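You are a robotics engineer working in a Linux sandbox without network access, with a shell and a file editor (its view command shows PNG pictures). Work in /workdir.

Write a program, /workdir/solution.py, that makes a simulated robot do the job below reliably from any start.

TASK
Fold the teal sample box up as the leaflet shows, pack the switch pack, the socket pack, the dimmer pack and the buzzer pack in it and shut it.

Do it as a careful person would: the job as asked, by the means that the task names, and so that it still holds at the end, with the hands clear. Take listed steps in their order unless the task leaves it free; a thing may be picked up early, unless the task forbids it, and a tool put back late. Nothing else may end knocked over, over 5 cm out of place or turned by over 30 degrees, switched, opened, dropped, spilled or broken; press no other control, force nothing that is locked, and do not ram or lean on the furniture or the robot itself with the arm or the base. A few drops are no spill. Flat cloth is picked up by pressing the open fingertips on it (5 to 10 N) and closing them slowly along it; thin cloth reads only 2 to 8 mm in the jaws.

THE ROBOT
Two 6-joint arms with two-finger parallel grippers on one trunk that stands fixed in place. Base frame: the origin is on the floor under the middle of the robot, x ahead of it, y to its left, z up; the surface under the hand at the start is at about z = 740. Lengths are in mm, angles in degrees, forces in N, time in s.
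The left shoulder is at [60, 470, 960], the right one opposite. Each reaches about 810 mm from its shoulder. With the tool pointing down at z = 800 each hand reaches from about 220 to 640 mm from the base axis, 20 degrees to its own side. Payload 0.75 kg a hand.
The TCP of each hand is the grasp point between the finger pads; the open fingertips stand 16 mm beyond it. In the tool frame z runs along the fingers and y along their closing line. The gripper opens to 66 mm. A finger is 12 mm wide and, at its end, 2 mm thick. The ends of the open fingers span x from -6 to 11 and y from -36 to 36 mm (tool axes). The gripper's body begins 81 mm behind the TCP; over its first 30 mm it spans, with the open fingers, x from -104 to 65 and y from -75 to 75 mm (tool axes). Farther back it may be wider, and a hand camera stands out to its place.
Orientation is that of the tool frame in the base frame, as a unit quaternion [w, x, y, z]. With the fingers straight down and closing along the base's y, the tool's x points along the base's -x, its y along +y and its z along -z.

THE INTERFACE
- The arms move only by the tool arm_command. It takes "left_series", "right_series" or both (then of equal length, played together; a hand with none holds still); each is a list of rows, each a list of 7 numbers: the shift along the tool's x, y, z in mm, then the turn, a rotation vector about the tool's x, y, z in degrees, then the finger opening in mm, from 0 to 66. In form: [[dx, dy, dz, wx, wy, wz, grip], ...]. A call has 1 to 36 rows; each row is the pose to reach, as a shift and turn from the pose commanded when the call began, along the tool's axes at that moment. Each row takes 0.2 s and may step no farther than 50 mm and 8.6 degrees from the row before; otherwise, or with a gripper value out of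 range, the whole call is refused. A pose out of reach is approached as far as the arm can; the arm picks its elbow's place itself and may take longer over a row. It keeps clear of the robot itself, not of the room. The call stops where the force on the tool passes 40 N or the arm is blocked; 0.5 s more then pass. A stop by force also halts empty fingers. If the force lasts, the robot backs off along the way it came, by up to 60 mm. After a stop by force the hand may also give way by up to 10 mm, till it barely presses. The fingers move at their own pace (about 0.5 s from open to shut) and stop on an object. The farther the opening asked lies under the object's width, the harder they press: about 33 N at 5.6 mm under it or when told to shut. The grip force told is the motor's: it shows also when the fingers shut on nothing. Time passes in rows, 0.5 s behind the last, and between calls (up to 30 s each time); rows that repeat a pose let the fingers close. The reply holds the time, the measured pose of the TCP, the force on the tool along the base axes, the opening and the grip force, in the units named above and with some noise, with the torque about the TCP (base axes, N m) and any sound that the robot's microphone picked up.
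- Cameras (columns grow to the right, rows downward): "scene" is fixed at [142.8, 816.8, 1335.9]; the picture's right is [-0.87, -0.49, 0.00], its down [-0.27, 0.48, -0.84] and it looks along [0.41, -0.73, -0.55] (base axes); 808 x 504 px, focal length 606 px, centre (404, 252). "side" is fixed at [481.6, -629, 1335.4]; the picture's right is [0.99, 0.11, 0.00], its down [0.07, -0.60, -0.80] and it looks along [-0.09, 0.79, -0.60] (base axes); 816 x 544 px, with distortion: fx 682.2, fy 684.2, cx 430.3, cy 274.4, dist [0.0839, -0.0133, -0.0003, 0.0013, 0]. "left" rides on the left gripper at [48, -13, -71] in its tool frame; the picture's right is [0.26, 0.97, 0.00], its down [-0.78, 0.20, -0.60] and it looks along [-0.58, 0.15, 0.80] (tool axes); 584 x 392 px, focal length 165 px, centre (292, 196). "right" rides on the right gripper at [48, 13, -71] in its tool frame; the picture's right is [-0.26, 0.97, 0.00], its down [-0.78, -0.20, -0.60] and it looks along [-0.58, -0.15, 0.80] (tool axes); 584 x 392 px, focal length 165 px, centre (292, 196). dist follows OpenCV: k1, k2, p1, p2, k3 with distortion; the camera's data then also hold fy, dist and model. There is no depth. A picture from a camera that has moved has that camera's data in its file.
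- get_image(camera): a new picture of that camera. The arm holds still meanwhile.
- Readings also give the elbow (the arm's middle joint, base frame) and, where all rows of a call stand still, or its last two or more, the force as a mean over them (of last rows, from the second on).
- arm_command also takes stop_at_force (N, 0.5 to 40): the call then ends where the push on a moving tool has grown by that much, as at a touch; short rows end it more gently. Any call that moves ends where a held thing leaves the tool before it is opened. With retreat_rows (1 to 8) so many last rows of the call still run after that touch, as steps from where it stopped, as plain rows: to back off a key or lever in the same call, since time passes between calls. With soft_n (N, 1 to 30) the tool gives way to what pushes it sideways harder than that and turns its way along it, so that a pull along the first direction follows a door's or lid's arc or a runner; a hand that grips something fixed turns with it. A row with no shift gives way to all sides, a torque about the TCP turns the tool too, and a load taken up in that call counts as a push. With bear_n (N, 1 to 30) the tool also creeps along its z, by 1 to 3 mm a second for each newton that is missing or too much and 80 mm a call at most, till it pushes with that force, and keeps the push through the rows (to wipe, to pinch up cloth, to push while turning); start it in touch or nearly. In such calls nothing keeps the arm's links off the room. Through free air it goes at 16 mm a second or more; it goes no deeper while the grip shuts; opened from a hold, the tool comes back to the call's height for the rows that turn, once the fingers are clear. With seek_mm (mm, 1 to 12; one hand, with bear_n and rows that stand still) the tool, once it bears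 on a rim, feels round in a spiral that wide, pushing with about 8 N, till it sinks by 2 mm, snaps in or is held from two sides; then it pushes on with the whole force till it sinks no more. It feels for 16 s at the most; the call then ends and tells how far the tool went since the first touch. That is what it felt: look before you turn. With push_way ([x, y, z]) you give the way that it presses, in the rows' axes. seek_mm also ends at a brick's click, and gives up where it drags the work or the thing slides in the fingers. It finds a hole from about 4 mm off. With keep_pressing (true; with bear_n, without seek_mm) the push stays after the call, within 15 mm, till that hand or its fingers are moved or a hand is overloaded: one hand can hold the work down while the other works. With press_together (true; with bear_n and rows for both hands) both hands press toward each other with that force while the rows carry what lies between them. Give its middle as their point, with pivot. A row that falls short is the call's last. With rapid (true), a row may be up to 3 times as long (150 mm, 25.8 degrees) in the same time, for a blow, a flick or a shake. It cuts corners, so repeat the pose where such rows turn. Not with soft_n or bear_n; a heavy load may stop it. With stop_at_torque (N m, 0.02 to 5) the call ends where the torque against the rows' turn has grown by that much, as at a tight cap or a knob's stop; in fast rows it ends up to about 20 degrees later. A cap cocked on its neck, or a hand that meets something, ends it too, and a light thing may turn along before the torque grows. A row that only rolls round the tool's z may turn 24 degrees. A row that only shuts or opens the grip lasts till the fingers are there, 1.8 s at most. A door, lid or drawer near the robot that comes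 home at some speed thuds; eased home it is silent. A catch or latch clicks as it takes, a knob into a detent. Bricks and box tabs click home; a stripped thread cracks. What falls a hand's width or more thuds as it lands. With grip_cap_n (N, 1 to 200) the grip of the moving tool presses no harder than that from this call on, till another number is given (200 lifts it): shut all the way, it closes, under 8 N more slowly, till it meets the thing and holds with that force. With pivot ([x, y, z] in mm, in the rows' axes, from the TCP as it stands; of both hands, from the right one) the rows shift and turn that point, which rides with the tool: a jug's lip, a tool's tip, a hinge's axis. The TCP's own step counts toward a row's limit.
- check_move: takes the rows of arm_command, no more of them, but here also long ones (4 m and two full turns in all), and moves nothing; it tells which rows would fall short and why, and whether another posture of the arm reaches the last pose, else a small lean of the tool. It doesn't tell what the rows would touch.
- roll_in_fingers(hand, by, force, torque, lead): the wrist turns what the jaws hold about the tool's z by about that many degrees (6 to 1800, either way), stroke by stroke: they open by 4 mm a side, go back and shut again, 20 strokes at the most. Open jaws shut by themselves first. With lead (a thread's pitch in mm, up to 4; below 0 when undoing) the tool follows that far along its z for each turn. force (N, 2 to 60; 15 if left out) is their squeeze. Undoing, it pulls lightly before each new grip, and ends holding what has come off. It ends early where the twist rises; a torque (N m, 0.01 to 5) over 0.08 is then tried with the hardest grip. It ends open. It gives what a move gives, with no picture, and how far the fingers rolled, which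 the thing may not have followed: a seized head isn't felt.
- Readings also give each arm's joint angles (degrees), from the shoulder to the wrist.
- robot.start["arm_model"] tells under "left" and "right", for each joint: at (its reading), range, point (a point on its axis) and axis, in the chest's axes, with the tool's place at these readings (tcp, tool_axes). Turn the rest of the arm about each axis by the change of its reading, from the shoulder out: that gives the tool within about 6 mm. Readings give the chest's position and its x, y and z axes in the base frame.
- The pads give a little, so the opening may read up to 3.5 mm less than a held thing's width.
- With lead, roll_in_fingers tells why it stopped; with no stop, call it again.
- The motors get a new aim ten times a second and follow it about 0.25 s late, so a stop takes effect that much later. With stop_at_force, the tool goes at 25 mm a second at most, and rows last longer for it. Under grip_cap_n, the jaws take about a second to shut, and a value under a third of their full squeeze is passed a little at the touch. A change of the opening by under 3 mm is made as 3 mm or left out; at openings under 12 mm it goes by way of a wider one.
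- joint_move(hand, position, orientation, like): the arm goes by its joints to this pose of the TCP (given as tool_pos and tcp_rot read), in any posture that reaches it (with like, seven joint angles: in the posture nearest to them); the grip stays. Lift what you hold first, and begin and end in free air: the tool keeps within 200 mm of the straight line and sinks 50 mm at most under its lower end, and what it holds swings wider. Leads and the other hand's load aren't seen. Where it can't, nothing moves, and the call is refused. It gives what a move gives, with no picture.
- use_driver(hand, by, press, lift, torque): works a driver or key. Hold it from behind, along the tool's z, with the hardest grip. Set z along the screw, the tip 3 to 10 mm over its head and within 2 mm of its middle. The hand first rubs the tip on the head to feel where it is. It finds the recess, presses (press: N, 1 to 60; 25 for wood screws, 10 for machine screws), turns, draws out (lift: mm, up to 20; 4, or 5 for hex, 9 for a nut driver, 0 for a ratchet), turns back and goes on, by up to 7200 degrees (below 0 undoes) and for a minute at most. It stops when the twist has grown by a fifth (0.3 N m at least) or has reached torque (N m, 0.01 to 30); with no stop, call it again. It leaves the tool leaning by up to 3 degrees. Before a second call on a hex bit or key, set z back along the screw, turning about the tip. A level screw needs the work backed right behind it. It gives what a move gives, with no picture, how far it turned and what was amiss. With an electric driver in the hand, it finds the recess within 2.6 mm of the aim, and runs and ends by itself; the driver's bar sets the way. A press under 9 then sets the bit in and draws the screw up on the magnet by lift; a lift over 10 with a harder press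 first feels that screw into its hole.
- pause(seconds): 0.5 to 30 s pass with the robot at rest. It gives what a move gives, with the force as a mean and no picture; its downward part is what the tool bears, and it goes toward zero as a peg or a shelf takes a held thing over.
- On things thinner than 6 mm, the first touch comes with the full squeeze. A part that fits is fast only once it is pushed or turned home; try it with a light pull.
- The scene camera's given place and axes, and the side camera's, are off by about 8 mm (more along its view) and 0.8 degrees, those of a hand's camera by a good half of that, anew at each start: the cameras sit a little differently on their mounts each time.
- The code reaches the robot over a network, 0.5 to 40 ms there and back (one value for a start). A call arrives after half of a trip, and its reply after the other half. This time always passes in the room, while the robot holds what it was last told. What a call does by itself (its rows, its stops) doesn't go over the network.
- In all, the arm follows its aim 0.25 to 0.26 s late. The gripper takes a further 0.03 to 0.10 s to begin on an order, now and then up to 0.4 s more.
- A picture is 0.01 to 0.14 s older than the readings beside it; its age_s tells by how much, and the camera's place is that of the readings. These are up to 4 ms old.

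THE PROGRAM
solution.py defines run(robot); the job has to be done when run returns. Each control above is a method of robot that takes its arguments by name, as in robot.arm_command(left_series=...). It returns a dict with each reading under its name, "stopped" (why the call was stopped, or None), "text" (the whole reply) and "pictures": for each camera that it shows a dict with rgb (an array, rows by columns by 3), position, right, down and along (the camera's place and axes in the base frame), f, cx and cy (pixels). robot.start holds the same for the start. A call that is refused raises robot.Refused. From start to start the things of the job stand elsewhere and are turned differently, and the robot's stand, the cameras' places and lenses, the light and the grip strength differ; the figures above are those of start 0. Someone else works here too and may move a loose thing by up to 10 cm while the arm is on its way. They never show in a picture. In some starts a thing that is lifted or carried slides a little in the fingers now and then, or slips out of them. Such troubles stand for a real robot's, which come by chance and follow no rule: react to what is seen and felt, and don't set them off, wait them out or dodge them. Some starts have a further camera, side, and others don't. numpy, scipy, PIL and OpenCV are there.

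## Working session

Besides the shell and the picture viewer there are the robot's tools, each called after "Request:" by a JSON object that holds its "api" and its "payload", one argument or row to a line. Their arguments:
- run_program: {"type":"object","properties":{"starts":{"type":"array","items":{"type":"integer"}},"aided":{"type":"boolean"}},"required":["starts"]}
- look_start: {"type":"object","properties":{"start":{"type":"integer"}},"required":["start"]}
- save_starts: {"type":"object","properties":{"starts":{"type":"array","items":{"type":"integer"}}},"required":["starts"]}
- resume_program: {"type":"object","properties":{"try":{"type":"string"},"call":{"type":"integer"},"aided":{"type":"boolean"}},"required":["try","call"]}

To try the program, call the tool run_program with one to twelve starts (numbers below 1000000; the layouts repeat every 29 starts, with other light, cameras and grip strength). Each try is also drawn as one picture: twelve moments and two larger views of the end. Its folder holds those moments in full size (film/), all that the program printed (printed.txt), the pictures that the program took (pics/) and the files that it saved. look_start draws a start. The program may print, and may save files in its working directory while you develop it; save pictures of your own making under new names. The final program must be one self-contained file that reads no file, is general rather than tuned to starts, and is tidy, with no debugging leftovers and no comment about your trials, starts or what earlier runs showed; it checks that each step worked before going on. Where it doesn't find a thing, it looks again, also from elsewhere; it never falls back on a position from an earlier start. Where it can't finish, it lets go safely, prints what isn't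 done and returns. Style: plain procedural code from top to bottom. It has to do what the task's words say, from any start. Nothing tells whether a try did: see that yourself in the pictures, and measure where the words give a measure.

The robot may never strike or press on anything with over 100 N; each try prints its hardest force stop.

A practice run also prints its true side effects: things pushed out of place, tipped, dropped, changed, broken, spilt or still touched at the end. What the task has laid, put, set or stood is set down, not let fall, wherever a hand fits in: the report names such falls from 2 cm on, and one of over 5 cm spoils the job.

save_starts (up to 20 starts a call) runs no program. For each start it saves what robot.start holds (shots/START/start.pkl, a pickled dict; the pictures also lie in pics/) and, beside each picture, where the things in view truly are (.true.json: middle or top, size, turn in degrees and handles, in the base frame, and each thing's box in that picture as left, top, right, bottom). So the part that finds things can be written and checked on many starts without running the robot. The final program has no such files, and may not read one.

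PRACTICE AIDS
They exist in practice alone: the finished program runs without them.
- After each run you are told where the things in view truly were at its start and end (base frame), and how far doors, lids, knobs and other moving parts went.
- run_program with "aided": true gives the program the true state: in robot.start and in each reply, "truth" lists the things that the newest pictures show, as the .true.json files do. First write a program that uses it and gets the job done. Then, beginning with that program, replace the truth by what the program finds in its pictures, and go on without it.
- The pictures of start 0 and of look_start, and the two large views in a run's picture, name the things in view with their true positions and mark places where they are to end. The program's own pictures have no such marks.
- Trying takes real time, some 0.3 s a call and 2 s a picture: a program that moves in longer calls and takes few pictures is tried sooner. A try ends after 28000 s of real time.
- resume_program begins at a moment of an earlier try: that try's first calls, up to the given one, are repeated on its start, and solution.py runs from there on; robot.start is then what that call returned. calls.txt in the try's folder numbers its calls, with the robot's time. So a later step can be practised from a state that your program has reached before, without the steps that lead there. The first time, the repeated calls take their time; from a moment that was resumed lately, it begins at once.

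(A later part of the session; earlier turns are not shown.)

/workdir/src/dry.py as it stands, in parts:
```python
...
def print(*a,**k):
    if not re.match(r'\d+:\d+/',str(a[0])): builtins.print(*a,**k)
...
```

```bash
cd /workdir/src; sed -n 1,135p g_skill.py | sed -n 1,25p; cat z_dev.py; grep -n "def lid_pose" -A32 c_model.py e_plan.py | head -80
```

```text
# ---------------------------------------------------------------- making room

def on_box(pose):
    return placed_pose(pose, S["box"])


def come_to(hand, pose):
    """Bring a hand to a pose over the box and look. False if the box has been moved meanwhile."""
    spot, goal, now = S["box"], on_box(pose), wanted(hand)
    if norm(goal[0] - now[0]) > 50 or norm(log_rot(goal[1] @ now[1].T)) > 25:
        travel(hand, goal)
        see_box(hand)
        if apart(spot, S["box"]) < 20 and norm(wanted(hand)[0] - goal[0]) > 20:
            travel(hand, on_box(pose))
    return apart(spot, S["box"]) < 20


def pinch(hand, pose, thickest, force):
    """Come down with open jaws and shut them on card. Whether they hold some."""
    go(hand, [on_box(pose)], grip_cap_n=force)
    settle(hand, 1.5)
    go(hand, [on_box(shifted(pose, 0, 0))], hold=4, touching=True)
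    return 0.8 < width(hand) < thickest




# ======== dev hooks
import sys,pickle,time,traceback
D=dict(n=0,last={},t0=time.process_time(),obs=[])
SHORT={'left side':'LS','right side':'RS','left front ear':'LF','right front ear':'RF','left back ear':'LB','right back ear':'RB','front wall':'FW','wall top':'WT','inner wall':'IW','back wall':'BW','lid':'LID','left wing':'LW','right wing':'RW','flap':'FL'}
LOG=open('log.txt','w',buffering=1)
def f0(v): return ' '.join(f'{x:.0f}' for x in v)
def f1(v): return ' '.join(f'{x:.1f}' for x in v)
def tangles():
    T={t['name'].replace('teal sample box','').strip().replace('lid wing','wing').replace('lid flap','flap'):t for t in (D.get('truth') or [])}
    return T,{n:T[n]['now'] for n in SHORT if n in T and 'now' in T[n]}
def tline():
    T,A=tangles();out=[]
    if '' in T:
        b=T[''];k=f"{f0(b['centre'][:2])} y{b['yaw']:.0f} z{b['centre'][2]-740:.0f} t{b['tilt']}"
        if k!=D['last'].get('b'): D['last']['b']=k;out.append(k)
    for n,a in A.items():
        if abs(a-D['last'].get(n,0))>=1: D['last'][n]=a;out.append(f'{SHORT[n]}={a:.0f}')
    for n in PACK_COLOURS:
        if n in T:
            k=f"{f0(T[n]['centre'])} y{T[n]['yaw']:.0f} t{T[n]['tilt']}"
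            if k!=D['last'].get(n): D['last'][n]=k;out.append(n[:3]+':'+k)
    return ' '.join(out)
def log(*a): print(f"{D['n']} t{S.get('reply',{}).get('time_s',0):.0f}",*a,file=LOG)
class Proxy:
    def __init__(s,r): s.r=r;s.start=r.start;s.Refused=r.Refused;D['truth']=r.start.get('truth')
    def __getattr__(s,k):
        def f(**a):
            D['c']=D.get('c',0)+1
            if D['c']>CALLS: raise KeyError('call limit')
            r=getattr(s.r,k)(**a);D['n']+=1;D['truth']=r.get('truth') or D.get('truth');return r
        return f
_go=go
def go(hand,poses,*a,**k):
    ok=_go(hand,poses,*a,**k);fr=sys._getframe(1);r=S['reply'];m=measured(hand)
    log(f"{fr.f_code.co_name}:{fr.f_lineno}",hand[0],'+['+f0(unplaced(tip_of(m,1),S['box']))+'] -['+f0(unplaced(tip_of(m,-1),S['box']))+']',f"e{norm(tip_of(m)-tip_of(wanted(hand))):.1f} w{m[2]:.1f} F{norm(np.array(r[hand+'_ft_force'])):.0f} |",tline(),*[l[:90] for l in r['text'].split('\n') if l and not re.match(r'(left|right)_|time_s|chest|stop|force stops|.*joints allow',l)],'' if ok else 'STOP '+str(r['stopped'])[:80])
    return ok
_track=track_box
def track_box(view,spot,unsure):
    f=_track(view,spot,unsure);A=tangles()[1]
    D['obs'].append(dict(n=D['n'],view={k:view[k] for k in('camera','rgb','dist','at','f','centre','axes','clear')},spot=spot,unsure=unsure,angles=dict(S['angles']),true=A,tb=tangles()[0].get('')))
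    log(' track',view['camera'],f and f"d[{f1(f['spot']-S['box'])}] at {f1(f['spot'])} n{f['count']} s{f['share']:.2f} "+' '.join(f"{SHORT[n]}={f['angles'][n]:.0f}/{A.get(n,-1):.0f}"+(f"~{f['spread'][(9+NAMES.index(n),)*2]**.5:.1f}" if n in unsure else '') for n in SHORT if n in unsure or abs(f['angles'][n]-A.get(n,f['angles'][n]))>4))
    return f
_look=look
def look(c):
    p=c in HANDS and measured(c)[0];v=_look(c)
    if c in HANDS and norm(measured(c)[0]-p)>.5: log(' crept',f1(measured(c)[0]-p))
    return v
def logged(name,show=lambda r:r):
    fn=globals()[name]
    def w(*a,**k):
        t=time.process_time();r=fn(*a,**k);log(' '+name,*[x for x in a if isinstance(x,str)],show(r),f'{time.process_time()-t:.1f}s');return r
    globals()[name]=w
np.set_printoptions(precision=1,suppress=True,linewidth=200)
logged('plan_for');logged('better_spot',lambda r:r and (r[0],[l[-1] for l in r[1]]));logged('best_carry');logged('free_path',lambda r:(len(r[0]),round(r[1],1)))
logged('arm_errors',lambda r:(round(r.cost),np.abs(r.fun).max().round(1),r.x[24:],r.x[:6],r.x[12:18]));logged('fit_blank',lambda f:f and (int(f['count']),round(f['share'],2)));logged('survey',lambda r:(S['packs'],S['leaflet'],S['edge']))
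_lfp=look_for_pack
def look_for_pack(name,hand=None):
    r=_lfp(name,hand);t=tangles()[0].get(name);sz,fl=stance_of(name)
    log(' found',name[:3],r,f0(S['packs'][name]),f"h{sz[2]:.0f}+{fl:.0f}",t and f"true {f0(t['centre'])} y{t['yaw']:.0f} t{t['tilt']}",*(['in',f0(on_floor(S['packs'][name]))] if is_inside(S['packs'][name]) else []));return r
def mark(i): pickle.dump((D['n'],{k:v for k,v in S.items() if k not in('robot','rooms','reply')}|{'reply':{k:v for k,v in S['reply'].items() if k!='pictures'},'rooms':{}}),open(f'state_{i}.pkl','wb'))
def marking(name):
    fn=globals()[name]
    def w(*a,**k):
        D[name]=D.get(name,0)+1;mark(name+str(D[name]));return fn(*a,**k)
    globals()[name]=w
for _n in ('lift_front','roll_over','squeeze_shut','seat_tabs','swing_lid','press_lid'): marking(_n)
def marked(i,text,action):
    def w(*a):
        if i: mark(i)
        log('STEP',i,text);action(*a)
        print(f"{i}:{D['n']}/{S['reply'].get('time_s',0):.0f}s",end=' ')
    return w
STEPS=[(t,marked(i,t,f),a) for i,(t,f,a) in enumerate(STEPS)]
_run=run
def run(robot):
    global STEPS
    STEPS=STEPS[FIRST:LAST+1]
    if STATE:
        D['n'],s=min((pickle.loads(bytes.fromhex(x)) for x in STATE),key=lambda x:sum(norm(np.subtract(x[1]['reply'][h+'_tool_pos'],robot.start[h+'_tool_pos'])) for h in HANDS));S.update({'stance':{},'packed':{}},**s);[S[h].setdefault('push',None) for h in HANDS]
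    if 'experiment' in globals(): STEPS=[('experiment',experiment,())]
    try: _run(Proxy(robot))
    except Exception as e: log(traceback.format_exc());print('CRASH',repr(e)[:100],[(f.name,f.lineno) for f in traceback.extract_tb(e.__traceback__)[-3:]])
    print(f"cpu {time.process_time()-D['t0']:.0f}",' '.join(f'{SHORT[n]}={a:.0f}' for n,a in tangles()[1].items()))
    for o in D['obs']: o['view']['rgb']=cv2.imencode('.png',o['view']['rgb'])[1];o['view']['clear']=cv2.imencode('.png',o['view']['clear'])[1]
    pickle.dump(D['obs'],open('obs.pkl','wb'))
c_model.py:217:def lid_pose(way, back, lid, along):
c_model.py-218-    """The front finger on the outside of the lid, so far along it, with the back wall and the lid at these angles."""
c_model.py-219-    point = np.array([69, CARD / 2]) + sum(length * np.array([cos(a), sin(a)]) for length, a in (
c_model.py-220-        (50.4, back), (along, back + lid), (2.5, back + lid - 90)))
c_model.py-221-    return lid_hand(way, *point, 35, 66, -1)
c_model.py-222-
c_model.py-223-
c_model.py-224-def corner_pose(way, tilt, behind=0):
c_model.py-225-    """The rear finger behind the back wall, and the front one tilted down on the lid."""
c_model.py-226-    return lid_hand(way, 71.5 + behind, 38 + behind / 2, tilt, 60 + behind, 1)
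c_model.py-227-
c_model.py-228-
c_model.py-229-def guide_pose(way, y, z):
c_model.py-230-    """The helping hand's fingertips, from the front: before the front wall or the lid's flap."""
c_model.py-231-    roll, azimuth = way
c_model.py-232-    R = rot(2, azimuth) @ rot(1, 45) @ DOWN
c_model.py-233-    return aim(np.array([0, y, z]), R[:, 2], roll * R[:, 1], 24 * (azimuth == -90))
c_model.py-234-
c_model.py-235-
c_model.py-236-def pack_grips(turns, leans, size=PACK):
c_model.py-237-    """The grips (turn, lean, width) on a pack that stands with this size."""
c_model.py-238-    return [(turn, lean, size[round(turn / 90) % 2]) for turn in turns for lean in leans]
c_model.py-239-
c_model.py-240-
c_model.py-241-def squared(way, tipped=False):
c_model.py-242-    """The grip on a pack once the jaws have turned it square; a tipped pack is leant over till it would lie down."""
c_model.py-243-    return 90 * round(way[0] / 90), way[1] - 52 * np.sign(way[1]) * (tipped and way[2] > PACK[2]), way[2]
c_model.py-244-
c_model.py-245-
c_model.py-246-def pack_width(way):
c_model.py-247-    return way[2] + abs(way[0] - squared(way)[0]) * 0.6
c_model.py-248-
c_model.py-249-
```

```bash
cd /workdir/src; cat mk.py; python3 mk.py final; cd ..; wc solution.py; awk 'length>120' solution.py | wc -l; grep -n "truth\|open(\|pickle\|print(" solution.py; python3 - <<'E'
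import ast,re
s=open('/workdir/solution.py').read()
t=ast.parse(s)
names=[n.name for n in t.body if isinstance(n,ast.FunctionDef)]
for n in t.body:
    if isinstance(n,ast.Assign):
        for x in ast.walk(n.targets[0]):
            if isinstance(x,ast.Name) and isinstance(x.ctx,ast.Store): names.append(x.id)
print([n for n in names if len(re.findall(r'\b'+n+r'\b',s))<2])
print([n for n in set(names) if names.count(n)>1])
E
python3 -m pyflakes solution.py 2>&1 | head; head -40 solution.py; grep -n "#" solution.py | cut -c1-170
```

```text
# mk.py final | mk.py LAST | mk.py LAST runs(comma) FIRST [state-name [exp.py]]
import sys,glob,pickle
a=sys.argv[1:];src=''.join(open(f).read().rstrip()+'\n\n\n' for f in sorted(glob.glob('/workdir/src/[a-h]_*.py'))).rstrip()+'\n'
if a[:1]!=['final']:
    st=[];first=0
    if len(a)>1:
        first=int(a[2])
        for r in a[1].split(','):
            for d in glob.glob('/workdir/runs/'+r+('' if 'start' in r else '*')):
                for f in glob.glob(f'{d}/state_{a[3] if len(a)>3 else first}.pkl'): b=open(f,'rb').read();st.append(b.hex());print('resume',d.split('/')[-1],pickle.loads(b)[0])
    src+=open('/workdir/src/z_dev.py').read()+(open(a[4]).read() if len(a)>4 else '')+f"CALLS={__import__('os').environ.get('CALLS',9999)}\nFIRST,LAST,STATE={first},{int(a[0]) if a else 99},{st!r}\n"
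open('/workdir/solution.py','w').write(src)
  2554  17038 126381 solution.py
0
2550:        print(f"Stopped: {reason}. Not done: " + "; ".join(step[0] for step in todo) + ".")
2554:        print(f"The hands stay above the table: {reason}.")
[]
[]
python3.13: No module named pyflakes
"""Fold the teal sample box, pack the four packs in it and shut it.

Lengths are in mm, angles in degrees and forces in N. The box frame has its origin on the table under the middle of
the box's floor, y toward the lid and z up. A pose is (position, rotation, finger opening) of a tool.
"""
import functools
import itertools
import re

import cv2
import numpy as np
from scipy.ndimage import map_coordinates
from scipy.optimize import least_squares
from scipy.spatial import cKDTree
from scipy.spatial.transform import Rotation

S = {}  # all that is known about the robot and the scene, filled in by run()


class GiveUp(Exception):
    """The job cannot go on; the text says why."""


# ---------------------------------------------------------------- geometry

EX, EY, EZ = np.eye(3)
TABLE = 740.0


def sin(a):
    return np.sin(np.radians(a))


def cos(a):
    return np.cos(np.radians(a))


def atan(y, x):
    return np.degrees(np.arctan2(y, x))

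17:S = {}  # all that is known about the robot and the scene, filled in by run()
24:# ---------------------------------------------------------------- geometry
121:# ---------------------------------------------------------------- the arms
130:TIP = np.array([3.8, 0, 16])  # the middle of the fingertips' edge in the tool frame
132:# Balls (x, y, z, radius) that cover one finger and the gripper's body with its cameras, in the tool frame.
137:CHEST = (200, 835)  # front and top of the trunk's plate
219:# ---------------------------------------------------------------- moving
221:GIVE = 0.0573 / np.radians([200, 220, 220, 60, 100, 20])  # degrees that each joint yields to a load
372:# ---------------------------------------------------------------- the box and the packs
377:PACK_COLOURS = {  # hue, the spread of the hue, least saturation
379:PACK_PLACES = grid((34.5, -34.5), (34, -18), [0])  # clear of the flap's way behind the front wall
380:# How a pack may stand after a fall: its size along its own x, y and z, and the height of its foot.
415:FLAT = dict.fromkeys(NAMES, 0.0)  # crease angles; that of the floor is its tilt about the back wall's crease
478:# ---------------------------------------------------------------- hand poses for each step, in the box frame
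480:# For each lever-folded panel: how far a stroke goes, the rest angle wanted and the least one.
498:    if name == "inner wall":  # pinning the narrow wall top at first keeps its crease from taking the bend
551:# The ways that lift the front wall by its far end, that stand it up with the inner wall over the ears, and that take
552:# the inner wall down inside. The front wall stays short of upright, so that the sides can close in and the ears sink.
629:# ---------------------------------------------------------------- seeing
634:LEAFLET = (420, 295, 26)  # width and length of its face, and how far it leans back
635:VIVID = (14, 55)  # least chroma of a pack's patch; the second parts it from dull things of its hue that it touches
1035:# ---------------------------------------------------------------- choosing hands, grips and places
1037:ROOMY, ENOUGH = 9, 3  # the room wanted when a place is chosen, and that needed to go ahead
1038:GRIPPABLE = 55  # from this angle on, upright jaws can take the box by a side
1043:SPRUNG = {**dict(zip(FRONT, (53, 44, 69))), **dict.fromkeys(SIDES, 83)}  # the front wall once its tabs have come out
1533:# ---------------------------------------------------------------- going places and looking
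1535:# Ways to look at the box: height of the fingertips, lean toward the shoulder and across that, roll about the fingers.
1538:TRAY_TILTS = [(0, 0), (0, 18), (0, 33), (26, 26), (34, 34), (42, 42)]  # how the floor and the back wall may rest
1831:# ---------------------------------------------------------------- making room
2050:# ---------------------------------------------------------------- folding
2377:# ---------------------------------------------------------------- packing and shutting
2517:# ---------------------------------------------------------------- the job
```

```bash
cd /workdir; cp solution.py tmp/final_075.py
```

```text
(no output)
```

Request:
{"api": "run_program", "payload": {
  "starts": [1102,1103,1104,1105,1106,1107,1108,1109,1110,1111,1112,1113]
}}

```text
start 1102: the program ran to its end; ended at 1245 s after 808 calls; force stops 3, the hardest at 42 N; side effects: none; picture: runs/076_start1102/film.png
truly, at the start (base frame, mm): teal sample box middle [437.0, 186.0, 741.0], turned -22.0 degrees; switch pack middle [524.0, -194.0, 755.0], turned -146.0 degrees; teal sample box inside top [438.0, 188.0, 743.0], turned -22.0 degrees; socket pack middle [400.0, -72.0, 755.0], turned 160.0 degrees; dimmer pack middle [495.0, -100.0, 755.0], turned -83.0 degrees; buzzer pack middle [597.0, -123.0, 755.0], turned 86.0 degrees; teal sample box front wall middle [402.0, 99.0, 741.0], turned to -0.0 degrees (shut 90.0, open 0.0); teal sample box left side middle [336.0, 227.0, 741.0], turned to -0.0 degrees (shut 90.0, open 0.0); teal sample box wall top middle [391.0, 72.0, 741.0], turned to -0.0 degrees (shut 90.0, open 0.0); teal sample box left front ear middle [301.0, 139.0, 741.0], turned to -0.0 degrees (shut 90.0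, open 0.0); teal sample box inner wall middle [381.0, 46.0, 741.0], turned to 0.0 degrees (shut 90.0, open 0.0); teal sample box back wall middle [473.0, 273.0, 741.0], turned to -0.0 degrees (shut 90.0, open 0.0); teal sample box right side middle [539.0, 145.0, 741.0], turned to -0.0 degrees (shut 90.0, open 0.0); teal sample box right front ear middle [503.0, 57.0, 741.0], turned to -0.0 degrees (shut 90.0, open 0.0); teal sample box left back ear middle [371.0, 314.0, 741.0], turned to 0.0 degrees (shut 90.0, open 0.0); teal sample box right back ear middle [574.0, 232.0, 741.0], turned to 0.0 degrees (shut 90.0, open 0.0)
truly, at the end (base frame, mm): teal sample box middle [403.0, 117.0, 741.0], turned -3.0 degrees; switch pack middle [362.0, 98.0, 758.0], turned 178.0 degrees; teal sample box inside top [403.0, 118.0, 743.0], turned -3.0 degrees; socket pack middle [369.0, 150.0, 758.0], turned 177.0 degrees; dimmer pack middle [440.0, 149.0, 758.0], turned -3.0 degrees; buzzer pack middle [433.0, 95.0, 758.0], turned 177.0 degrees; teal sample box left back ear middle [350.0, 185.0, 767.0], turned to 89.6 degrees (shut 90.0, open 0.0); teal sample box back wall middle [406.0, 186.0, 767.0], turned to 90.0 degrees (shut 90.0, open 0.0); teal sample box left lid wing middle [326.0, 123.0, 770.0], turned to 96.4 degrees (shut 90.0, open 0.0); teal sample box left side middle [319.0, 121.0, 767.0], turned to 89.5 degrees (shut 90.0, open 0.0); teal sample box lid middle [403.0, 122.0, 789.0], turned to 92.6 degrees (shut 90.0, open 0.0); teal sample box right back ear middle [462.0, 180.0, 767.0], turned to 89.6 degrees (shut 90.0, open 0.0); teal sample box right lid wing middle [481.0, 116.0, 770.0], turned to 94.3 degrees (shut 90.0, open 0.0); teal sample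 box wall top middle [400.0, 51.0, 792.0], turned to 88.9 degrees (shut 90.0, open 0.0); teal sample box left front ear middle [345.0, 53.0, 767.0], turned to 89.6 degrees (shut 90.0, open 0.0); teal sample box right side middle [487.0, 113.0, 767.0], turned to 89.5 degrees (shut 90.0, open 0.0)
truly, parts that move: teal sample box front wall turns from 90 (shut) to 0 (open) degrees: -0 at the start, -14.6 to 90.8 on the way, 89.4 at the end; teal sample box left side turns from 90 (shut) to 0 (open) degrees: -0 at the start, -0 to 141 on the way, 89.5 at the end; teal sample box wall top turns from 90 (shut) to 0 (open) degrees: -0 at the start, -0.1 to 89.9 on the way, 88.9 at the end; teal sample box left front ear turns from 90 (shut) to 0 (open) degrees: -0 at the start, -13.4 to 147.1 on the way, 89.6 at the end; teal sample box inner wall turns from 90 (shut) to 0 (open) degrees: 0 at the start, 0 to 124.6 on the way, 90.3 at the end; teal sample box back wall turns from 90 (shut) to 0 (open) degrees: -0 at the start, -0.9 to 90.7 on the way, 90 at the end; teal sample box right side turns from 90 (shut) to 0 (open) degrees: -0 at the start, -0 to 141.6 on the way, 89.5 at the end; teal sample box right front ear turns from 90 (shut) to 0 (open) degrees: -0 at the start, -14 to 148.1 on the way, 89.6 at the end

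start 1103: the program ran to its end; ended at 1245 s after 795 calls; force stops 1, the hardest at 40 N; side effects: none; picture: runs/076_start1103/film.png
truly, at the start (base frame, mm): teal sample box middle [368.0, 171.0, 741.0], turned -19.0 degrees; switch pack middle [454.0, -151.0, 755.0], turned -85.0 degrees; teal sample box inside top [368.0, 172.0, 743.0], turned -19.0 degrees; socket pack middle [346.0, -218.0, 755.0], turned -96.0 degrees; dimmer pack middle [400.0, -311.0, 755.0], turned -65.0 degrees; buzzer pack middle [342.0, -131.0, 755.0], turned -145.0 degrees; teal sample box wall top middle [327.0, 55.0, 741.0], turned to -0.0 degrees (shut 90.0, open 0.0); teal sample box inner wall middle [318.0, 29.0, 741.0], turned to -0.0 degrees (shut 90.0, open 0.0); teal sample box front wall middle [336.0, 82.0, 741.0], turned to -0.0 degrees (shut 90.0, open 0.0); teal sample box right front ear middle [439.0, 45.0, 741.0], turned to -0.0 degrees (shut 90.0, open 0.0); teal sample box left front ear middle [233.0, 117.0, 741.0], turned to -0.0 degrees (shut 90.0, open 0.0); teal sample box right side middle [471.0, 135.0, 741.0], turned to -0.0 degrees (shut 90.0, open 0.0); teal sample box left side middle [265.0, 207.0, 741.0], turned to -0.0 degrees (shut 90.0, open 0.0); teal sample box back wall middle [399.0, 260.0, 741.0], turned to -0.0 degrees (shut 90.0, open 0.0); teal sample box right back ear middle [501.0, 223.0, 741.0], turned to 0.0 degrees (shut 90.0, open 0.0); teal sample box left back ear middle [296.0, 295.0, 741.0], turned to 0.0 degrees (shut 90.0, open 0.0)
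truly, at the end (base frame, mm): teal sample box middle [440.0, 148.0, 741.0], turned 14.0 degrees; switch pack middle [465.0, 190.0, 758.0], turned 14.0 degrees; teal sample box inside top [439.0, 149.0, 743.0], turned 14.0 degrees; socket pack middle [409.0, 124.0, 758.0], turned -166.0 degrees; dimmer pack middle [398.0, 172.0, 758.0], turned 13.0 degrees; buzzer pack middle [478.0, 140.0, 758.0], turned 15.0 degrees; teal sample box left back ear middle [369.0, 198.0, 767.0], turned to 89.6 degrees (shut 90.0, open 0.0); teal sample box back wall middle [423.0, 215.0, 767.0], turned to 90.0 degrees (shut 90.0, open 0.0); teal sample box lid middle [439.0, 152.0, 790.0], turned to 91.0 degrees (shut 90.0, open 0.0); teal sample box left lid wing middle [364.0, 131.0, 772.0], turned to 94.4 degrees (shut 90.0, open 0.0); teal sample box left side middle [358.0, 127.0, 767.0], turned to 89.2 degrees (shut 90.0, open 0.0); teal sample box right lid wing middle [514.0, 169.0, 772.0], turned to 96.2 degrees (shut 90.0, open 0.0); teal sample box right side middle [522.0, 169.0, 767.0], turned to 89.2 degrees (shut 90.0, open 0.0); teal sample box wall top middle [456.0, 84.0, 792.0], turned to 87.9 degrees (shut 90.0, open 0.0); teal sample box lid flap middle [454.0, 91.0, 769.0], turned to 89.2 degrees (shut 90.0, open 0.0); teal sample box inner wall middle [455.0, 87.0, 767.0], turned to 91.3 degrees (shut 90.0, open 0.0)
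truly, parts that move: teal sample box wall top turns from 90 (shut) to 0 (open) degrees: -0 at the start, -0.2 to 89.2 on the way, 87.9 at the end; teal sample box inner wall turns from 90 (shut) to 0 (open) degrees: -0 at the start, -0 to 132.3 on the way, 91.3 at the end; teal sample box front wall turns from 90 (shut) to 0 (open) degrees: -0 at the start, -7.3 to 91 on the way, 89.4 at the end; teal sample box right front ear turns from 90 (shut) to 0 (open) degrees: -0 at the start, -16.5 to 156.2 on the way, 89.6 at the end; teal sample box left front ear turns from 90 (shut) to 0 (open) degrees: -0 at the start, -12.5 to 150.5 on the way, 89.6 at the end; teal sample box right side turns from 90 (shut) to 0 (open) degrees: -0 at the start, -0 to 142.8 on the way, 89.2 at the end; teal sample box left side turns from 90 (shut) to 0 (open) degrees: -0 at the start, -0 to 141 on the way, 89.2 at the end; teal sample box back wall turns from 90 (shut) to 0 (open) degrees: -0 at the start, -0.9 to 90.5 on the way, 90 at the end

start 1104: the program ran to its end; ended at 1256 s after 793 calls; force stops 5, the hardest at 52 N; side effects: none; picture: runs/076_start1104/film.png
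truly, at the start (base frame, mm): teal sample box middle [394.0, 111.0, 741.0], turned 22.0 degrees; switch pack middle [307.0, -350.0, 755.0], turned 97.0 degrees; teal sample box inside top [393.0, 112.0, 743.0], turned 22.0 degrees; socket pack middle [347.0, -122.0, 755.0], turned -64.0 degrees; dimmer pack middle [502.0, -128.0, 755.0], turned 98.0 degrees; buzzer pack middle [269.0, -130.0, 755.0], turned 4.0 degrees; teal sample box left side middle [293.0, 69.0, 741.0], turned to -0.0 degrees (shut 90.0, open 0.0); teal sample box left back ear middle [258.0, 156.0, 741.0], turned to 0.0 degrees (shut 90.0, open 0.0); teal sample box back wall middle [358.0, 198.0, 741.0], turned to -0.0 degrees (shut 90.0, open 0.0); teal sample box left front ear middle [329.0, -19.0, 741.0], turned to -0.0 degrees (shut 90.0, open 0.0); teal sample box front wall middle [430.0, 23.0, 741.0], turned to -0.0 degrees (shut 90.0, open 0.0); teal sample box wall top middle [441.0, -3.0, 741.0], turned to -0.0 degrees (shut 90.0, open 0.0); teal sample box left lid wing middle [233.0, 246.0, 741.0], turned to 0.0 degrees (shut 90.0, open 0.0); teal sample box inner wall middle [451.0, -29.0, 741.0], turned to -0.0 degrees (shut 90.0, open 0.0); teal sample box lid middle [325.0, 280.0, 741.0], turned to -0.0 degrees (shut 90.0, open 0.0); teal sample box right side middle [495.0, 152.0, 741.0], turned to -0.0 degrees (shut 90.0, open 0.0)
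truly, at the end (base frame, mm): teal sample box middle [378.0, 104.0, 741.0], turned -11.0 degrees; switch pack middle [333.0, 94.0, 758.0], turned -16.0 degrees; teal sample box inside top [379.0, 105.0, 743.0], turned -11.0 degrees; socket pack middle [406.0, 77.0, 758.0], turned 168.0 degrees; dimmer pack middle [419.0, 132.0, 758.0], turned 167.0 degrees; buzzer pack middle [350.0, 145.0, 758.0], turned -11.0 degrees; teal sample box left back ear middle [336.0, 179.0, 767.0], turned to 89.5 degrees (shut 90.0, open 0.0); teal sample box back wall middle [392.0, 172.0, 767.0], turned to 87.6 degrees (shut 90.0, open 0.0); teal sample box left lid wing middle [302.0, 123.0, 770.0], turned to 93.2 degrees (shut 90.0, open 0.0); teal sample box left side middle [296.0, 120.0, 767.0], turned to 89.5 degrees (shut 90.0, open 0.0); teal sample box lid middle [380.0, 110.0, 789.0], turned to 94.4 degrees (shut 90.0, open 0.0); teal sample box right back ear middle [446.0, 158.0, 767.0], turned to 89.5 degrees (shut 90.0, open 0.0); teal sample box right lid wing middle [456.0, 93.0, 770.0], turned to 95.7 degrees (shut 90.0, open 0.0); teal sample box wall top middle [366.0, 39.0, 792.0], turned to 89.5 degrees (shut 90.0, open 0.0); teal sample box lid flap middle [367.0, 47.0, 766.0], turned to 85.3 degrees (shut 90.0, open 0.0); teal sample box right side middle [461.0, 87.0, 767.0], turned to 89.5 degrees (shut 90.0, open 0.0)
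truly, parts that move: teal sample box left side turns from 90 (shut) to 0 (open) degrees: -0 at the start, -0 to 138.9 on the way, 89.5 at the end; teal sample box left back ear turns from 90 (shut) to 0 (open) degrees: 0 at the start, -8 to 158.3 on the way, 89.5 at the end; teal sample box back wall turns from 90 (shut) to 0 (open) degrees: -0 at the start, -15.5 to 90.6 on the way, 87.6 at the end; teal sample box left front ear turns from 90 (shut) to 0 (open) degrees: -0 at the start, -8.1 to 151.6 on the way, 89.6 at the end; teal sample box front wall turns from 90 (shut) to 0 (open) degrees: -0 at the start, -4.2 to 90.5 on the way, 89.4 at the end; teal sample box wall top turns from 90 (shut) to 0 (open) degrees: -0 at the start, -0.1 to 91.1 on the way, 89.5 at the end; teal sample box left lid wing turns from 90 (shut) to 0 (open) degrees: 0 at the start, 0 to 172 on the way, 93.2 at the end; teal sample box inner wall turns from 90 (shut) to 0 (open) degrees: -0 at the start, -0 to 120.7 on the way, 89.7 at the end

start 1105: the program ran to its end; ended at 1379 s after 881 calls; force stops 3, the hardest at 40 N; side effects: none; picture: runs/076_start1105/film.png
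truly, at the start (base frame, mm): teal sample box middle [336.0, 114.0, 741.0], turned 71.0 degrees; switch pack middle [441.0, -99.0, 755.0], turned -171.0 degrees; teal sample box inside top [335.0, 115.0, 743.0], turned 71.0 degrees; socket pack middle [588.0, -69.0, 755.0], turned -77.0 degrees; dimmer pack middle [621.0, -182.0, 755.0], turned 55.0 degrees; buzzer pack middle [629.0, 58.0, 755.0], turned 75.0 degrees; teal sample box front wall middle [426.0, 84.0, 741.0], turned to -0.0 degrees (shut 90.0, open 0.0); teal sample box back wall middle [247.0, 144.0, 741.0], turned to -0.0 degrees (shut 90.0, open 0.0); teal sample box right side middle [371.0, 218.0, 741.0], turned to -0.0 degrees (shut 90.0, open 0.0); teal sample box left side middle [301.0, 11.0, 741.0], turned to -0.0 degrees (shut 90.0, open 0.0); teal sample box wall top middle [453.0, 75.0, 741.0], turned to -0.0 degrees (shut 90.0, open 0.0); teal sample box right back ear middle [282.0, 247.0, 741.0], turned to 0.0 degrees (shut 90.0, open 0.0); teal sample box right front ear middle [461.0, 187.0, 741.0], turned to -0.0 degrees (shut 90.0, open 0.0); teal sample box left back ear middle [213.0, 41.0, 741.0], turned to 0.0 degrees (shut 90.0, open 0.0); teal sample box left front ear middle [391.0, -20.0, 741.0], turned to -0.0 degrees (shut 90.0, open 0.0); teal sample box inner wall middle [479.0, 66.0, 741.0], turned to -0.0 degrees (shut 90.0, open 0.0)
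truly, at the end (base frame, mm): teal sample box middle [390.0, -23.0, 741.0], turned 15.0 degrees; switch pack middle [356.0, -55.0, 758.0], turned -164.0 degrees; teal sample box inside top [389.0, -21.0, 743.0], turned 15.0 degrees; socket pack middle [344.0, -4.0, 758.0], turned 17.0 degrees; dimmer pack middle [424.0, -31.0, 758.0], turned 16.0 degrees; buzzer pack middle [413.0, 21.0, 758.0], turned 15.0 degrees; leaflet middle [526.0, 352.0, 873.0], turned -36.0 degrees; teal sample box left front ear middle [354.0, -101.0, 767.0], turned to 89.6 degrees (shut 90.0, open 0.0); teal sample box wall top middle [407.0, -87.0, 792.0], turned to 87.3 degrees (shut 90.0, open 0.0); teal sample box front wall middle [408.0, -90.0, 767.0], turned to 89.4 degrees (shut 90.0, open 0.0); teal sample box inner wall middle [406.0, -83.0, 767.0], turned to 91.8 degrees (shut 90.0, open 0.0); teal sample box left side middle [308.0, -44.0, 767.0], turned to 89.5 degrees (shut 90.0, open 0.0); teal sample box left lid wing middle [314.0, -40.0, 769.0], turned to 95.3 degrees (shut 90.0, open 0.0); teal sample box back wall middle [372.0, 44.0, 767.0], turned to 90.0 degrees (shut 90.0, open 0.0); teal sample box right back ear middle [427.0, 55.0, 767.0], turned to 89.6 degrees (shut 90.0, open 0.0); teal sample box left back ear middle [319.0, 27.0, 767.0], turned to 89.6 degrees (shut 90.0, open 0.0)
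truly, parts that move: teal sample box front wall turns from 90 (shut) to 0 (open) degrees: -0 at the start, -13.1 to 90.6 on the way, 89.4 at the end; teal sample box back wall turns from 90 (shut) to 0 (open) degrees: -0 at the start, -10.2 to 90.5 on the way, 90 at the end; teal sample box right side turns from 90 (shut) to 0 (open) degrees: -0 at the start, -0 to 140.5 on the way, 89.5 at the end; teal sample box left side turns from 90 (shut) to 0 (open) degrees: -0 at the start, -0 to 141 on the way, 89.5 at the end; teal sample box wall top turns from 90 (shut) to 0 (open) degrees: -0 at the start, -0.2 to 90.6 on the way, 87.3 at the end; teal sample box right back ear turns from 90 (shut) to 0 (open) degrees: 0 at the start, -12.6 to 150.4 on the way, 89.6 at the end; teal sample box right front ear turns from 90 (shut) to 0 (open) degrees: -0 at the start, -12.6 to 149.9 on the way, 89.6 at the end; teal sample box left back ear turns from 90 (shut) to 0 (open) degrees: 0 at the start, -14.7 to 156.1 on the way, 89.6 at the end

start 1106: the program ran to its end; ended at 1096 s after 698 calls; force stops 5, the hardest at 50 N; side effects: none; picture: runs/076_start1106/film.png
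truly, at the start (base frame, mm): teal sample box middle [367.0, 97.0, 741.0], turned -29.0 degrees; switch pack middle [255.0, -189.0, 755.0], turned 59.0 degrees; teal sample box inside top [368.0, 98.0, 743.0], turned -29.0 degrees; socket pack middle [567.0, -92.0, 755.0], turned -30.0 degrees; dimmer pack middle [454.0, -104.0, 755.0], turned 127.0 degrees; buzzer pack middle [438.0, -244.0, 755.0], turned 99.0 degrees; teal sample box right front ear middle [417.0, -39.0, 741.0], turned to -0.0 degrees (shut 90.0, open 0.0); teal sample box inner wall middle [295.0, -35.0, 741.0], turned to -0.0 degrees (shut 90.0, open 0.0); teal sample box front wall middle [322.0, 14.0, 741.0], turned to -0.0 degrees (shut 90.0, open 0.0); teal sample box wall top middle [308.0, -11.0, 741.0], turned to -0.0 degrees (shut 90.0, open 0.0); teal sample box left side middle [272.0, 149.0, 741.0], turned to -0.0 degrees (shut 90.0, open 0.0); teal sample box left front ear middle [226.0, 66.0, 741.0], turned to -0.0 degrees (shut 90.0, open 0.0); teal sample box back wall middle [413.0, 179.0, 741.0], turned to -0.0 degrees (shut 90.0, open 0.0); teal sample box right side middle [463.0, 44.0, 741.0], turned to -0.0 degrees (shut 90.0, open 0.0); teal sample box left back ear middle [317.0, 231.0, 741.0], turned to 0.0 degrees (shut 90.0, open 0.0); teal sample box right back ear middle [508.0, 126.0, 741.0], turned to 0.0 degrees (shut 90.0, open 0.0)
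truly, at the end (base frame, mm): teal sample box middle [322.0, 71.0, 741.0], turned -18.0 degrees; switch pack middle [354.0, 37.0, 758.0], turned -19.0 degrees; teal sample box inside top [323.0, 73.0, 743.0], turned -18.0 degrees; socket pack middle [372.0, 92.0, 758.0], turned -20.0 degrees; dimmer pack middle [282.0, 64.0, 758.0], turned 162.0 degrees; buzzer pack middle [300.0, 114.0, 758.0], turned 162.0 degrees; teal sample box left back ear middle [289.0, 151.0, 767.0], turned to 89.6 degrees (shut 90.0, open 0.0); teal sample box back wall middle [344.0, 137.0, 767.0], turned to 89.9 degrees (shut 90.0, open 0.0); teal sample box left lid wing middle [248.0, 98.0, 771.0], turned to 91.0 degrees (shut 90.0, open 0.0); teal sample box right back ear middle [396.0, 117.0, 767.0], turned to 89.6 degrees (shut 90.0, open 0.0); teal sample box lid middle [324.0, 76.0, 790.0], turned to 91.9 degrees (shut 90.0, open 0.0); teal sample box left side middle [242.0, 97.0, 767.0], turned to 89.4 degrees (shut 90.0, open 0.0); teal sample box right lid wing middle [396.0, 50.0, 771.0], turned to 97.6 degrees (shut 90.0, open 0.0); teal sample box right side middle [403.0, 45.0, 767.0], turned to 89.4 degrees (shut 90.0, open 0.0); teal sample box wall top middle [302.0, 8.0, 792.0], turned to 88.7 degrees (shut 90.0, open 0.0); teal sample box left front ear middle [250.0, 25.0, 767.0], turned to 89.6 degrees (shut 90.0, open 0.0)
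truly, parts that move: teal sample box right front ear turns from 90 (shut) to 0 (open) degrees: -0 at the start, -13.7 to 151 on the way, 89.6 at the end; teal sample box inner wall turns from 90 (shut) to 0 (open) degrees: -0 at the start, -0 to 121.9 on the way, 90.5 at the end; teal sample box front wall turns from 90 (shut) to 0 (open) degrees: -0 at the start, -3.4 to 92 on the way, 89.4 at the end; teal sample box wall top turns from 90 (shut) to 0 (open) degrees: -0 at the start, -0.5 to 89.7 on the way, 88.7 at the end; teal sample box left side turns from 90 (shut) to 0 (open) degrees: -0 at the start, -0 to 137.8 on the way, 89.4 at the end; teal sample box left front ear turns from 90 (shut) to 0 (open) degrees: -0 at the start, -5.8 to 153.6 on the way, 89.6 at the end; teal sample box back wall turns from 90 (shut) to 0 (open) degrees: -0 at the start, -1.9 to 90.5 on the way, 89.9 at the end; teal sample box right side turns from 90 (shut) to 0 (open) degrees: -0 at the start, -0 to 141.1 on the way, 89.4 at the end

start 1107: the program ran to its end; ended at 1208 s after 750 calls; force stops 4, the hardest at 46 N; side effects: none; picture: runs/076_start1107/film.png
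truly, at the start (base frame, mm): teal sample box middle [436.0, 237.0, 741.0], turned -8.0 degrees; switch pack middle [529.0, -136.0, 755.0], turned 66.0 degrees; teal sample box inside top [436.0, 238.0, 743.0], turned -8.0 degrees; socket pack middle [390.0, -95.0, 755.0], turned 142.0 degrees; dimmer pack middle [362.0, -213.0, 755.0], turned -118.0 degrees; buzzer pack middle [455.0, -179.0, 755.0], turned -106.0 degrees; teal sample box left front ear middle [314.0, 159.0, 741.0], turned to -0.0 degrees (shut 90.0, open 0.0); teal sample box inner wall middle [414.0, 88.0, 741.0], turned to -0.0 degrees (shut 90.0, open 0.0); teal sample box wall top middle [418.0, 115.0, 741.0], turned to -0.0 degrees (shut 90.0, open 0.0); teal sample box front wall middle [422.0, 143.0, 741.0], turned to -0.0 degrees (shut 90.0, open 0.0); teal sample box left side middle [328.0, 253.0, 741.0], turned to -0.0 degrees (shut 90.0, open 0.0); teal sample box left back ear middle [342.0, 345.0, 741.0], turned to 0.0 degrees (shut 90.0, open 0.0); teal sample box right front ear middle [530.0, 127.0, 741.0], turned to -0.0 degrees (shut 90.0, open 0.0); teal sample box back wall middle [450.0, 330.0, 741.0], turned to -0.0 degrees (shut 90.0, open 0.0); teal sample box right side middle [544.0, 221.0, 741.0], turned to -0.0 degrees (shut 90.0, open 0.0)
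truly, at the end (base frame, mm): teal sample box middle [384.0, 109.0, 741.0], turned 0.0 degrees; switch pack middle [348.0, 87.0, 758.0], turned 180.0 degrees; teal sample box inside top [384.0, 110.0, 743.0], turned 0.0 degrees; socket pack middle [422.0, 146.0, 758.0], turned -180.0 degrees; dimmer pack middle [416.0, 92.0, 758.0], turned 0.0 degrees; buzzer pack middle [347.0, 143.0, 758.0], turned 0.0 degrees; teal sample box left back ear middle [327.0, 174.0, 767.0], turned to 89.6 degrees (shut 90.0, open 0.0); teal sample box back wall middle [383.0, 178.0, 767.0], turned to 89.6 degrees (shut 90.0, open 0.0); teal sample box right back ear middle [439.0, 175.0, 767.0], turned to 89.6 degrees (shut 90.0, open 0.0); teal sample box lid middle [384.0, 114.0, 788.0], turned to 93.4 degrees (shut 90.0, open 0.0); teal sample box left lid wing middle [305.0, 111.0, 769.0], turned to 93.2 degrees (shut 90.0, open 0.0); teal sample box left side middle [299.0, 108.0, 767.0], turned to 89.6 degrees (shut 90.0, open 0.0); teal sample box right lid wing middle [461.0, 112.0, 769.0], turned to 96.0 degrees (shut 90.0, open 0.0); teal sample box right side middle [468.0, 109.0, 767.0], turned to 89.6 degrees (shut 90.0, open 0.0); teal sample box wall top middle [384.0, 42.0, 792.0], turned to 88.8 degrees (shut 90.0, open 0.0); teal sample box left front ear middle [329.0, 42.0, 767.0], turned to 89.6 degrees (shut 90.0, open 0.0)
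truly, parts that move: teal sample box left front ear turns from 90 (shut) to 0 (open) degrees: -0 at the start, -12.1 to 147.9 on the way, 89.6 at the end; teal sample box inner wall turns from 90 (shut) to 0 (open) degrees: -0 at the start, -0 to 127.6 on the way, 90.4 at the end; teal sample box wall top turns from 90 (shut) to 0 (open) degrees: -0 at the start, -0.1 to 90.3 on the way, 88.8 at the end; teal sample box front wall turns from 90 (shut) to 0 (open) degrees: -0 at the start, -15.6 to 91.4 on the way, 89.4 at the end; teal sample box left side turns from 90 (shut) to 0 (open) degrees: -0 at the start, -0 to 140.6 on the way, 89.6 at the end; teal sample box left back ear turns from 90 (shut) to 0 (open) degrees: 0 at the start, -12.1 to 157.9 on the way, 89.6 at the end; teal sample box right front ear turns from 90 (shut) to 0 (open) degrees: -0 at the start, -15.3 to 154.1 on the way, 89.6 at the end; teal sample box back wall turns from 90 (shut) to 0 (open) degrees: -0 at the start, -1.1 to 90.7 on the way, 89.6 at the end

start 1108: the program ran to its end; ended at 1143 s after 761 calls; force stops 2, the hardest at 40 N; side effects: none; picture: runs/076_start1108/film.png
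truly, at the start (base frame, mm): teal sample box middle [391.0, 158.0, 741.0], turned -6.0 degrees; switch pack middle [304.0, -107.0, 755.0], turned -132.0 degrees; teal sample box inside top [391.0, 160.0, 743.0], turned -6.0 degrees; socket pack middle [544.0, -120.0, 755.0], turned -177.0 degrees; dimmer pack middle [444.0, -75.0, 755.0], turned 42.0 degrees; buzzer pack middle [485.0, -195.0, 755.0], turned -10.0 degrees; teal sample box back wall middle [401.0, 252.0, 741.0], turned to -0.0 degrees (shut 90.0, open 0.0); teal sample box left side middle [283.0, 170.0, 741.0], turned to -0.0 degrees (shut 90.0, open 0.0); teal sample box left back ear middle [293.0, 264.0, 741.0], turned to 0.0 degrees (shut 90.0, open 0.0); teal sample box front wall middle [381.0, 65.0, 741.0], turned to -0.0 degrees (shut 90.0, open 0.0); teal sample box right side middle [500.0, 146.0, 741.0], turned to -0.0 degrees (shut 90.0, open 0.0); teal sample box wall top middle [378.0, 36.0, 741.0], turned to -0.0 degrees (shut 90.0, open 0.0); teal sample box right back ear middle [510.0, 240.0, 741.0], turned to 0.0 degrees (shut 90.0, open 0.0); teal sample box left front ear middle [272.0, 76.0, 741.0], turned to -0.0 degrees (shut 90.0, open 0.0); teal sample box lid middle [411.0, 341.0, 741.0], turned to -0.0 degrees (shut 90.0, open 0.0); teal sample box inner wall middle [375.0, 9.0, 741.0], turned to -0.0 degrees (shut 90.0, open 0.0)
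truly, at the end (base frame, mm): teal sample box middle [430.0, 176.0, 741.0], turned 16.0 degrees; switch pack middle [400.0, 152.0, 758.0], turned -164.0 degrees; teal sample box inside top [430.0, 177.0, 743.0], turned 16.0 degrees; socket pack middle [385.0, 200.0, 758.0], turned -164.0 degrees; dimmer pack middle [454.0, 220.0, 758.0], turned 16.0 degrees; buzzer pack middle [469.0, 169.0, 758.0], turned 16.0 degrees; teal sample box left back ear middle [358.0, 223.0, 767.0], turned to 89.6 degrees (shut 90.0, open 0.0); teal sample box back wall middle [411.0, 242.0, 767.0], turned to 90.0 degrees (shut 90.0, open 0.0); teal sample box lid middle [429.0, 180.0, 789.0], turned to 92.3 degrees (shut 90.0, open 0.0); teal sample box right back ear middle [466.0, 255.0, 767.0], turned to 89.6 degrees (shut 90.0, open 0.0); teal sample box left lid wing middle [355.0, 157.0, 770.0], turned to 95.8 degrees (shut 90.0, open 0.0); teal sample box left side middle [350.0, 152.0, 767.0], turned to 89.4 degrees (shut 90.0, open 0.0); teal sample box right lid wing middle [504.0, 200.0, 770.0], turned to 97.2 degrees (shut 90.0, open 0.0); teal sample box wall top middle [449.0, 112.0, 792.0], turned to 88.5 degrees (shut 90.0, open 0.0); teal sample box right side middle [511.0, 199.0, 767.0], turned to 89.4 degrees (shut 90.0, open 0.0); teal sample box left front ear middle [396.0, 97.0, 767.0], turned to 89.6 degrees (shut 90.0, open 0.0)
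truly, parts that move: teal sample box back wall turns from 90 (shut) to 0 (open) degrees: -0 at the start, -5 to 90.7 on the way, 90 at the end; teal sample box left side turns from 90 (shut) to 0 (open) degrees: -0 at the start, -0 to 141.7 on the way, 89.4 at the end; teal sample box left back ear turns from 90 (shut) to 0 (open) degrees: 0 at the start, -13.9 to 154.7 on the way, 89.6 at the end; teal sample box front wall turns from 90 (shut) to 0 (open) degrees: -0 at the start, -11.9 to 91.4 on the way, 89.4 at the end; teal sample box right side turns from 90 (shut) to 0 (open) degrees: -0 at the start, -0 to 141 on the way, 89.4 at the end; teal sample box wall top turns from 90 (shut) to 0 (open) degrees: -0 at the start, -0.2 to 90.5 on the way, 88.5 at the end; teal sample box right back ear turns from 90 (shut) to 0 (open) degrees: 0 at the start, -12.1 to 157.3 on the way, 89.6 at the end; teal sample box left front ear turns from 90 (shut) to 0 (open) degrees: -0 at the start, -13.9 to 148.4 on the way, 89.6 at the end

start 1109: the program ran to its end; ended at 1166 s after 746 calls; force stops 0; side effects: none; picture: runs/076_start1109/film.png
truly, at the start (base frame, mm): teal sample box middle [381.0, 102.0, 741.0], turned 11.0 degrees; switch pack middle [435.0, -199.0, 755.0], turned -145.0 degrees; teal sample box inside top [380.0, 104.0, 743.0], turned 11.0 degrees; socket pack middle [555.0, -286.0, 755.0], turned 17.0 degrees; dimmer pack middle [507.0, -76.0, 755.0], turned 6.0 degrees; buzzer pack middle [379.0, -278.0, 755.0], turned -180.0 degrees; teal sample box left side middle [274.0, 81.0, 741.0], turned to -0.0 degrees (shut 90.0, open 0.0); teal sample box front wall middle [399.0, 10.0, 741.0], turned to -0.0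 degrees (shut 90.0, open 0.0); teal sample box left front ear middle [292.0, -12.0, 741.0], turned to -0.0 degrees (shut 90.0, open 0.0); teal sample box wall top middle [405.0, -18.0, 741.0], turned to -0.0 degrees (shut 90.0, open 0.0); teal sample box back wall middle [362.0, 195.0, 741.0], turned to -0.0 degrees (shut 90.0, open 0.0); teal sample box left back ear middle [256.0, 173.0, 741.0], turned to 0.0 degrees (shut 90.0, open 0.0); teal sample box inner wall middle [410.0, -46.0, 741.0], turned to -0.0 degrees (shut 90.0, open 0.0); teal sample box right side middle [488.0, 123.0, 741.0], turned to -0.0 degrees (shut 90.0, open 0.0); teal sample box right front ear middle [506.0, 30.0, 741.0], turned to -0.0 degrees (shut 90.0, open 0.0); teal sample box right back ear middle [469.0, 215.0, 741.0], turned to 0.0 degrees (shut 90.0, open 0.0)
truly, at the end (base frame, mm): teal sample box middle [438.0, 152.0, 741.0], turned 13.0 degrees; switch pack middle [408.0, 132.0, 758.0], turned -167.0 degrees; teal sample box inside top [437.0, 154.0, 743.0], turned 13.0 degrees; socket pack middle [394.0, 178.0, 758.0], turned 13.0 degrees; dimmer pack middle [476.0, 144.0, 758.0], turned 14.0 degrees; buzzer pack middle [461.0, 198.0, 758.0], turned -168.0 degrees; teal sample box left back ear middle [368.0, 203.0, 767.0], turned to 89.6 degrees (shut 90.0, open 0.0); teal sample box back wall middle [422.0, 220.0, 767.0], turned to 90.0 degrees (shut 90.0, open 0.0); teal sample box lid middle [437.0, 157.0, 790.0], turned to 91.4 degrees (shut 90.0, open 0.0); teal sample box left lid wing middle [361.0, 137.0, 771.0], turned to 93.2 degrees (shut 90.0, open 0.0); teal sample box right back ear middle [477.0, 230.0, 767.0], turned to 89.6 degrees (shut 90.0,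 open 0.0); teal sample box left side middle [356.0, 133.0, 767.0], turned to 89.3 degrees (shut 90.0, open 0.0); teal sample box right lid wing middle [512.0, 173.0, 771.0], turned to 97.4 degrees (shut 90.0, open 0.0); teal sample box wall top middle [453.0, 88.0, 792.0], turned to 88.5 degrees (shut 90.0, open 0.0); teal sample box right side middle [520.0, 172.0, 767.0], turned to 89.3 degrees (shut 90.0, open 0.0); teal sample box left front ear middle [400.0, 76.0, 767.0], turned to 89.6 degrees (shut 90.0, open 0.0)
truly, parts that move: teal sample box left side turns from 90 (shut) to 0 (open) degrees: -0 at the start, -0 to 139.7 on the way, 89.3 at the end; teal sample box front wall turns from 90 (shut) to 0 (open) degrees: -0 at the start, -16.2 to 91 on the way, 89.4 at the end; teal sample box left front ear turns from 90 (shut) to 0 (open) degrees: -0 at the start, -9.8 to 151 on the way, 89.6 at the end; teal sample box wall top turns from 90 (shut) to 0 (open) degrees: -0 at the start, -0.2 to 89.8 on the way, 88.5 at the end; teal sample box back wall turns from 90 (shut) to 0 (open) degrees: -0 at the start, -0.7 to 90.5 on the way, 90 at the end; teal sample box left back ear turns from 90 (shut) to 0 (open) degrees: 0 at the start, -9.7 to 156.3 on the way, 89.6 at the end; teal sample box inner wall turns from 90 (shut) to 0 (open) degrees: -0 at the start, -0 to 121.1 on the way, 90.7 at the end; teal sample box right side turns from 90 (shut) to 0 (open) degrees: -0 at the start, -0 to 142.8 on the way, 89.3 at the end

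start 1110: the program ran to its end; ended at 1249 s after 761 calls; force stops 3, the hardest at 40 N; side effects: none; picture: runs/076_start1110/film.png
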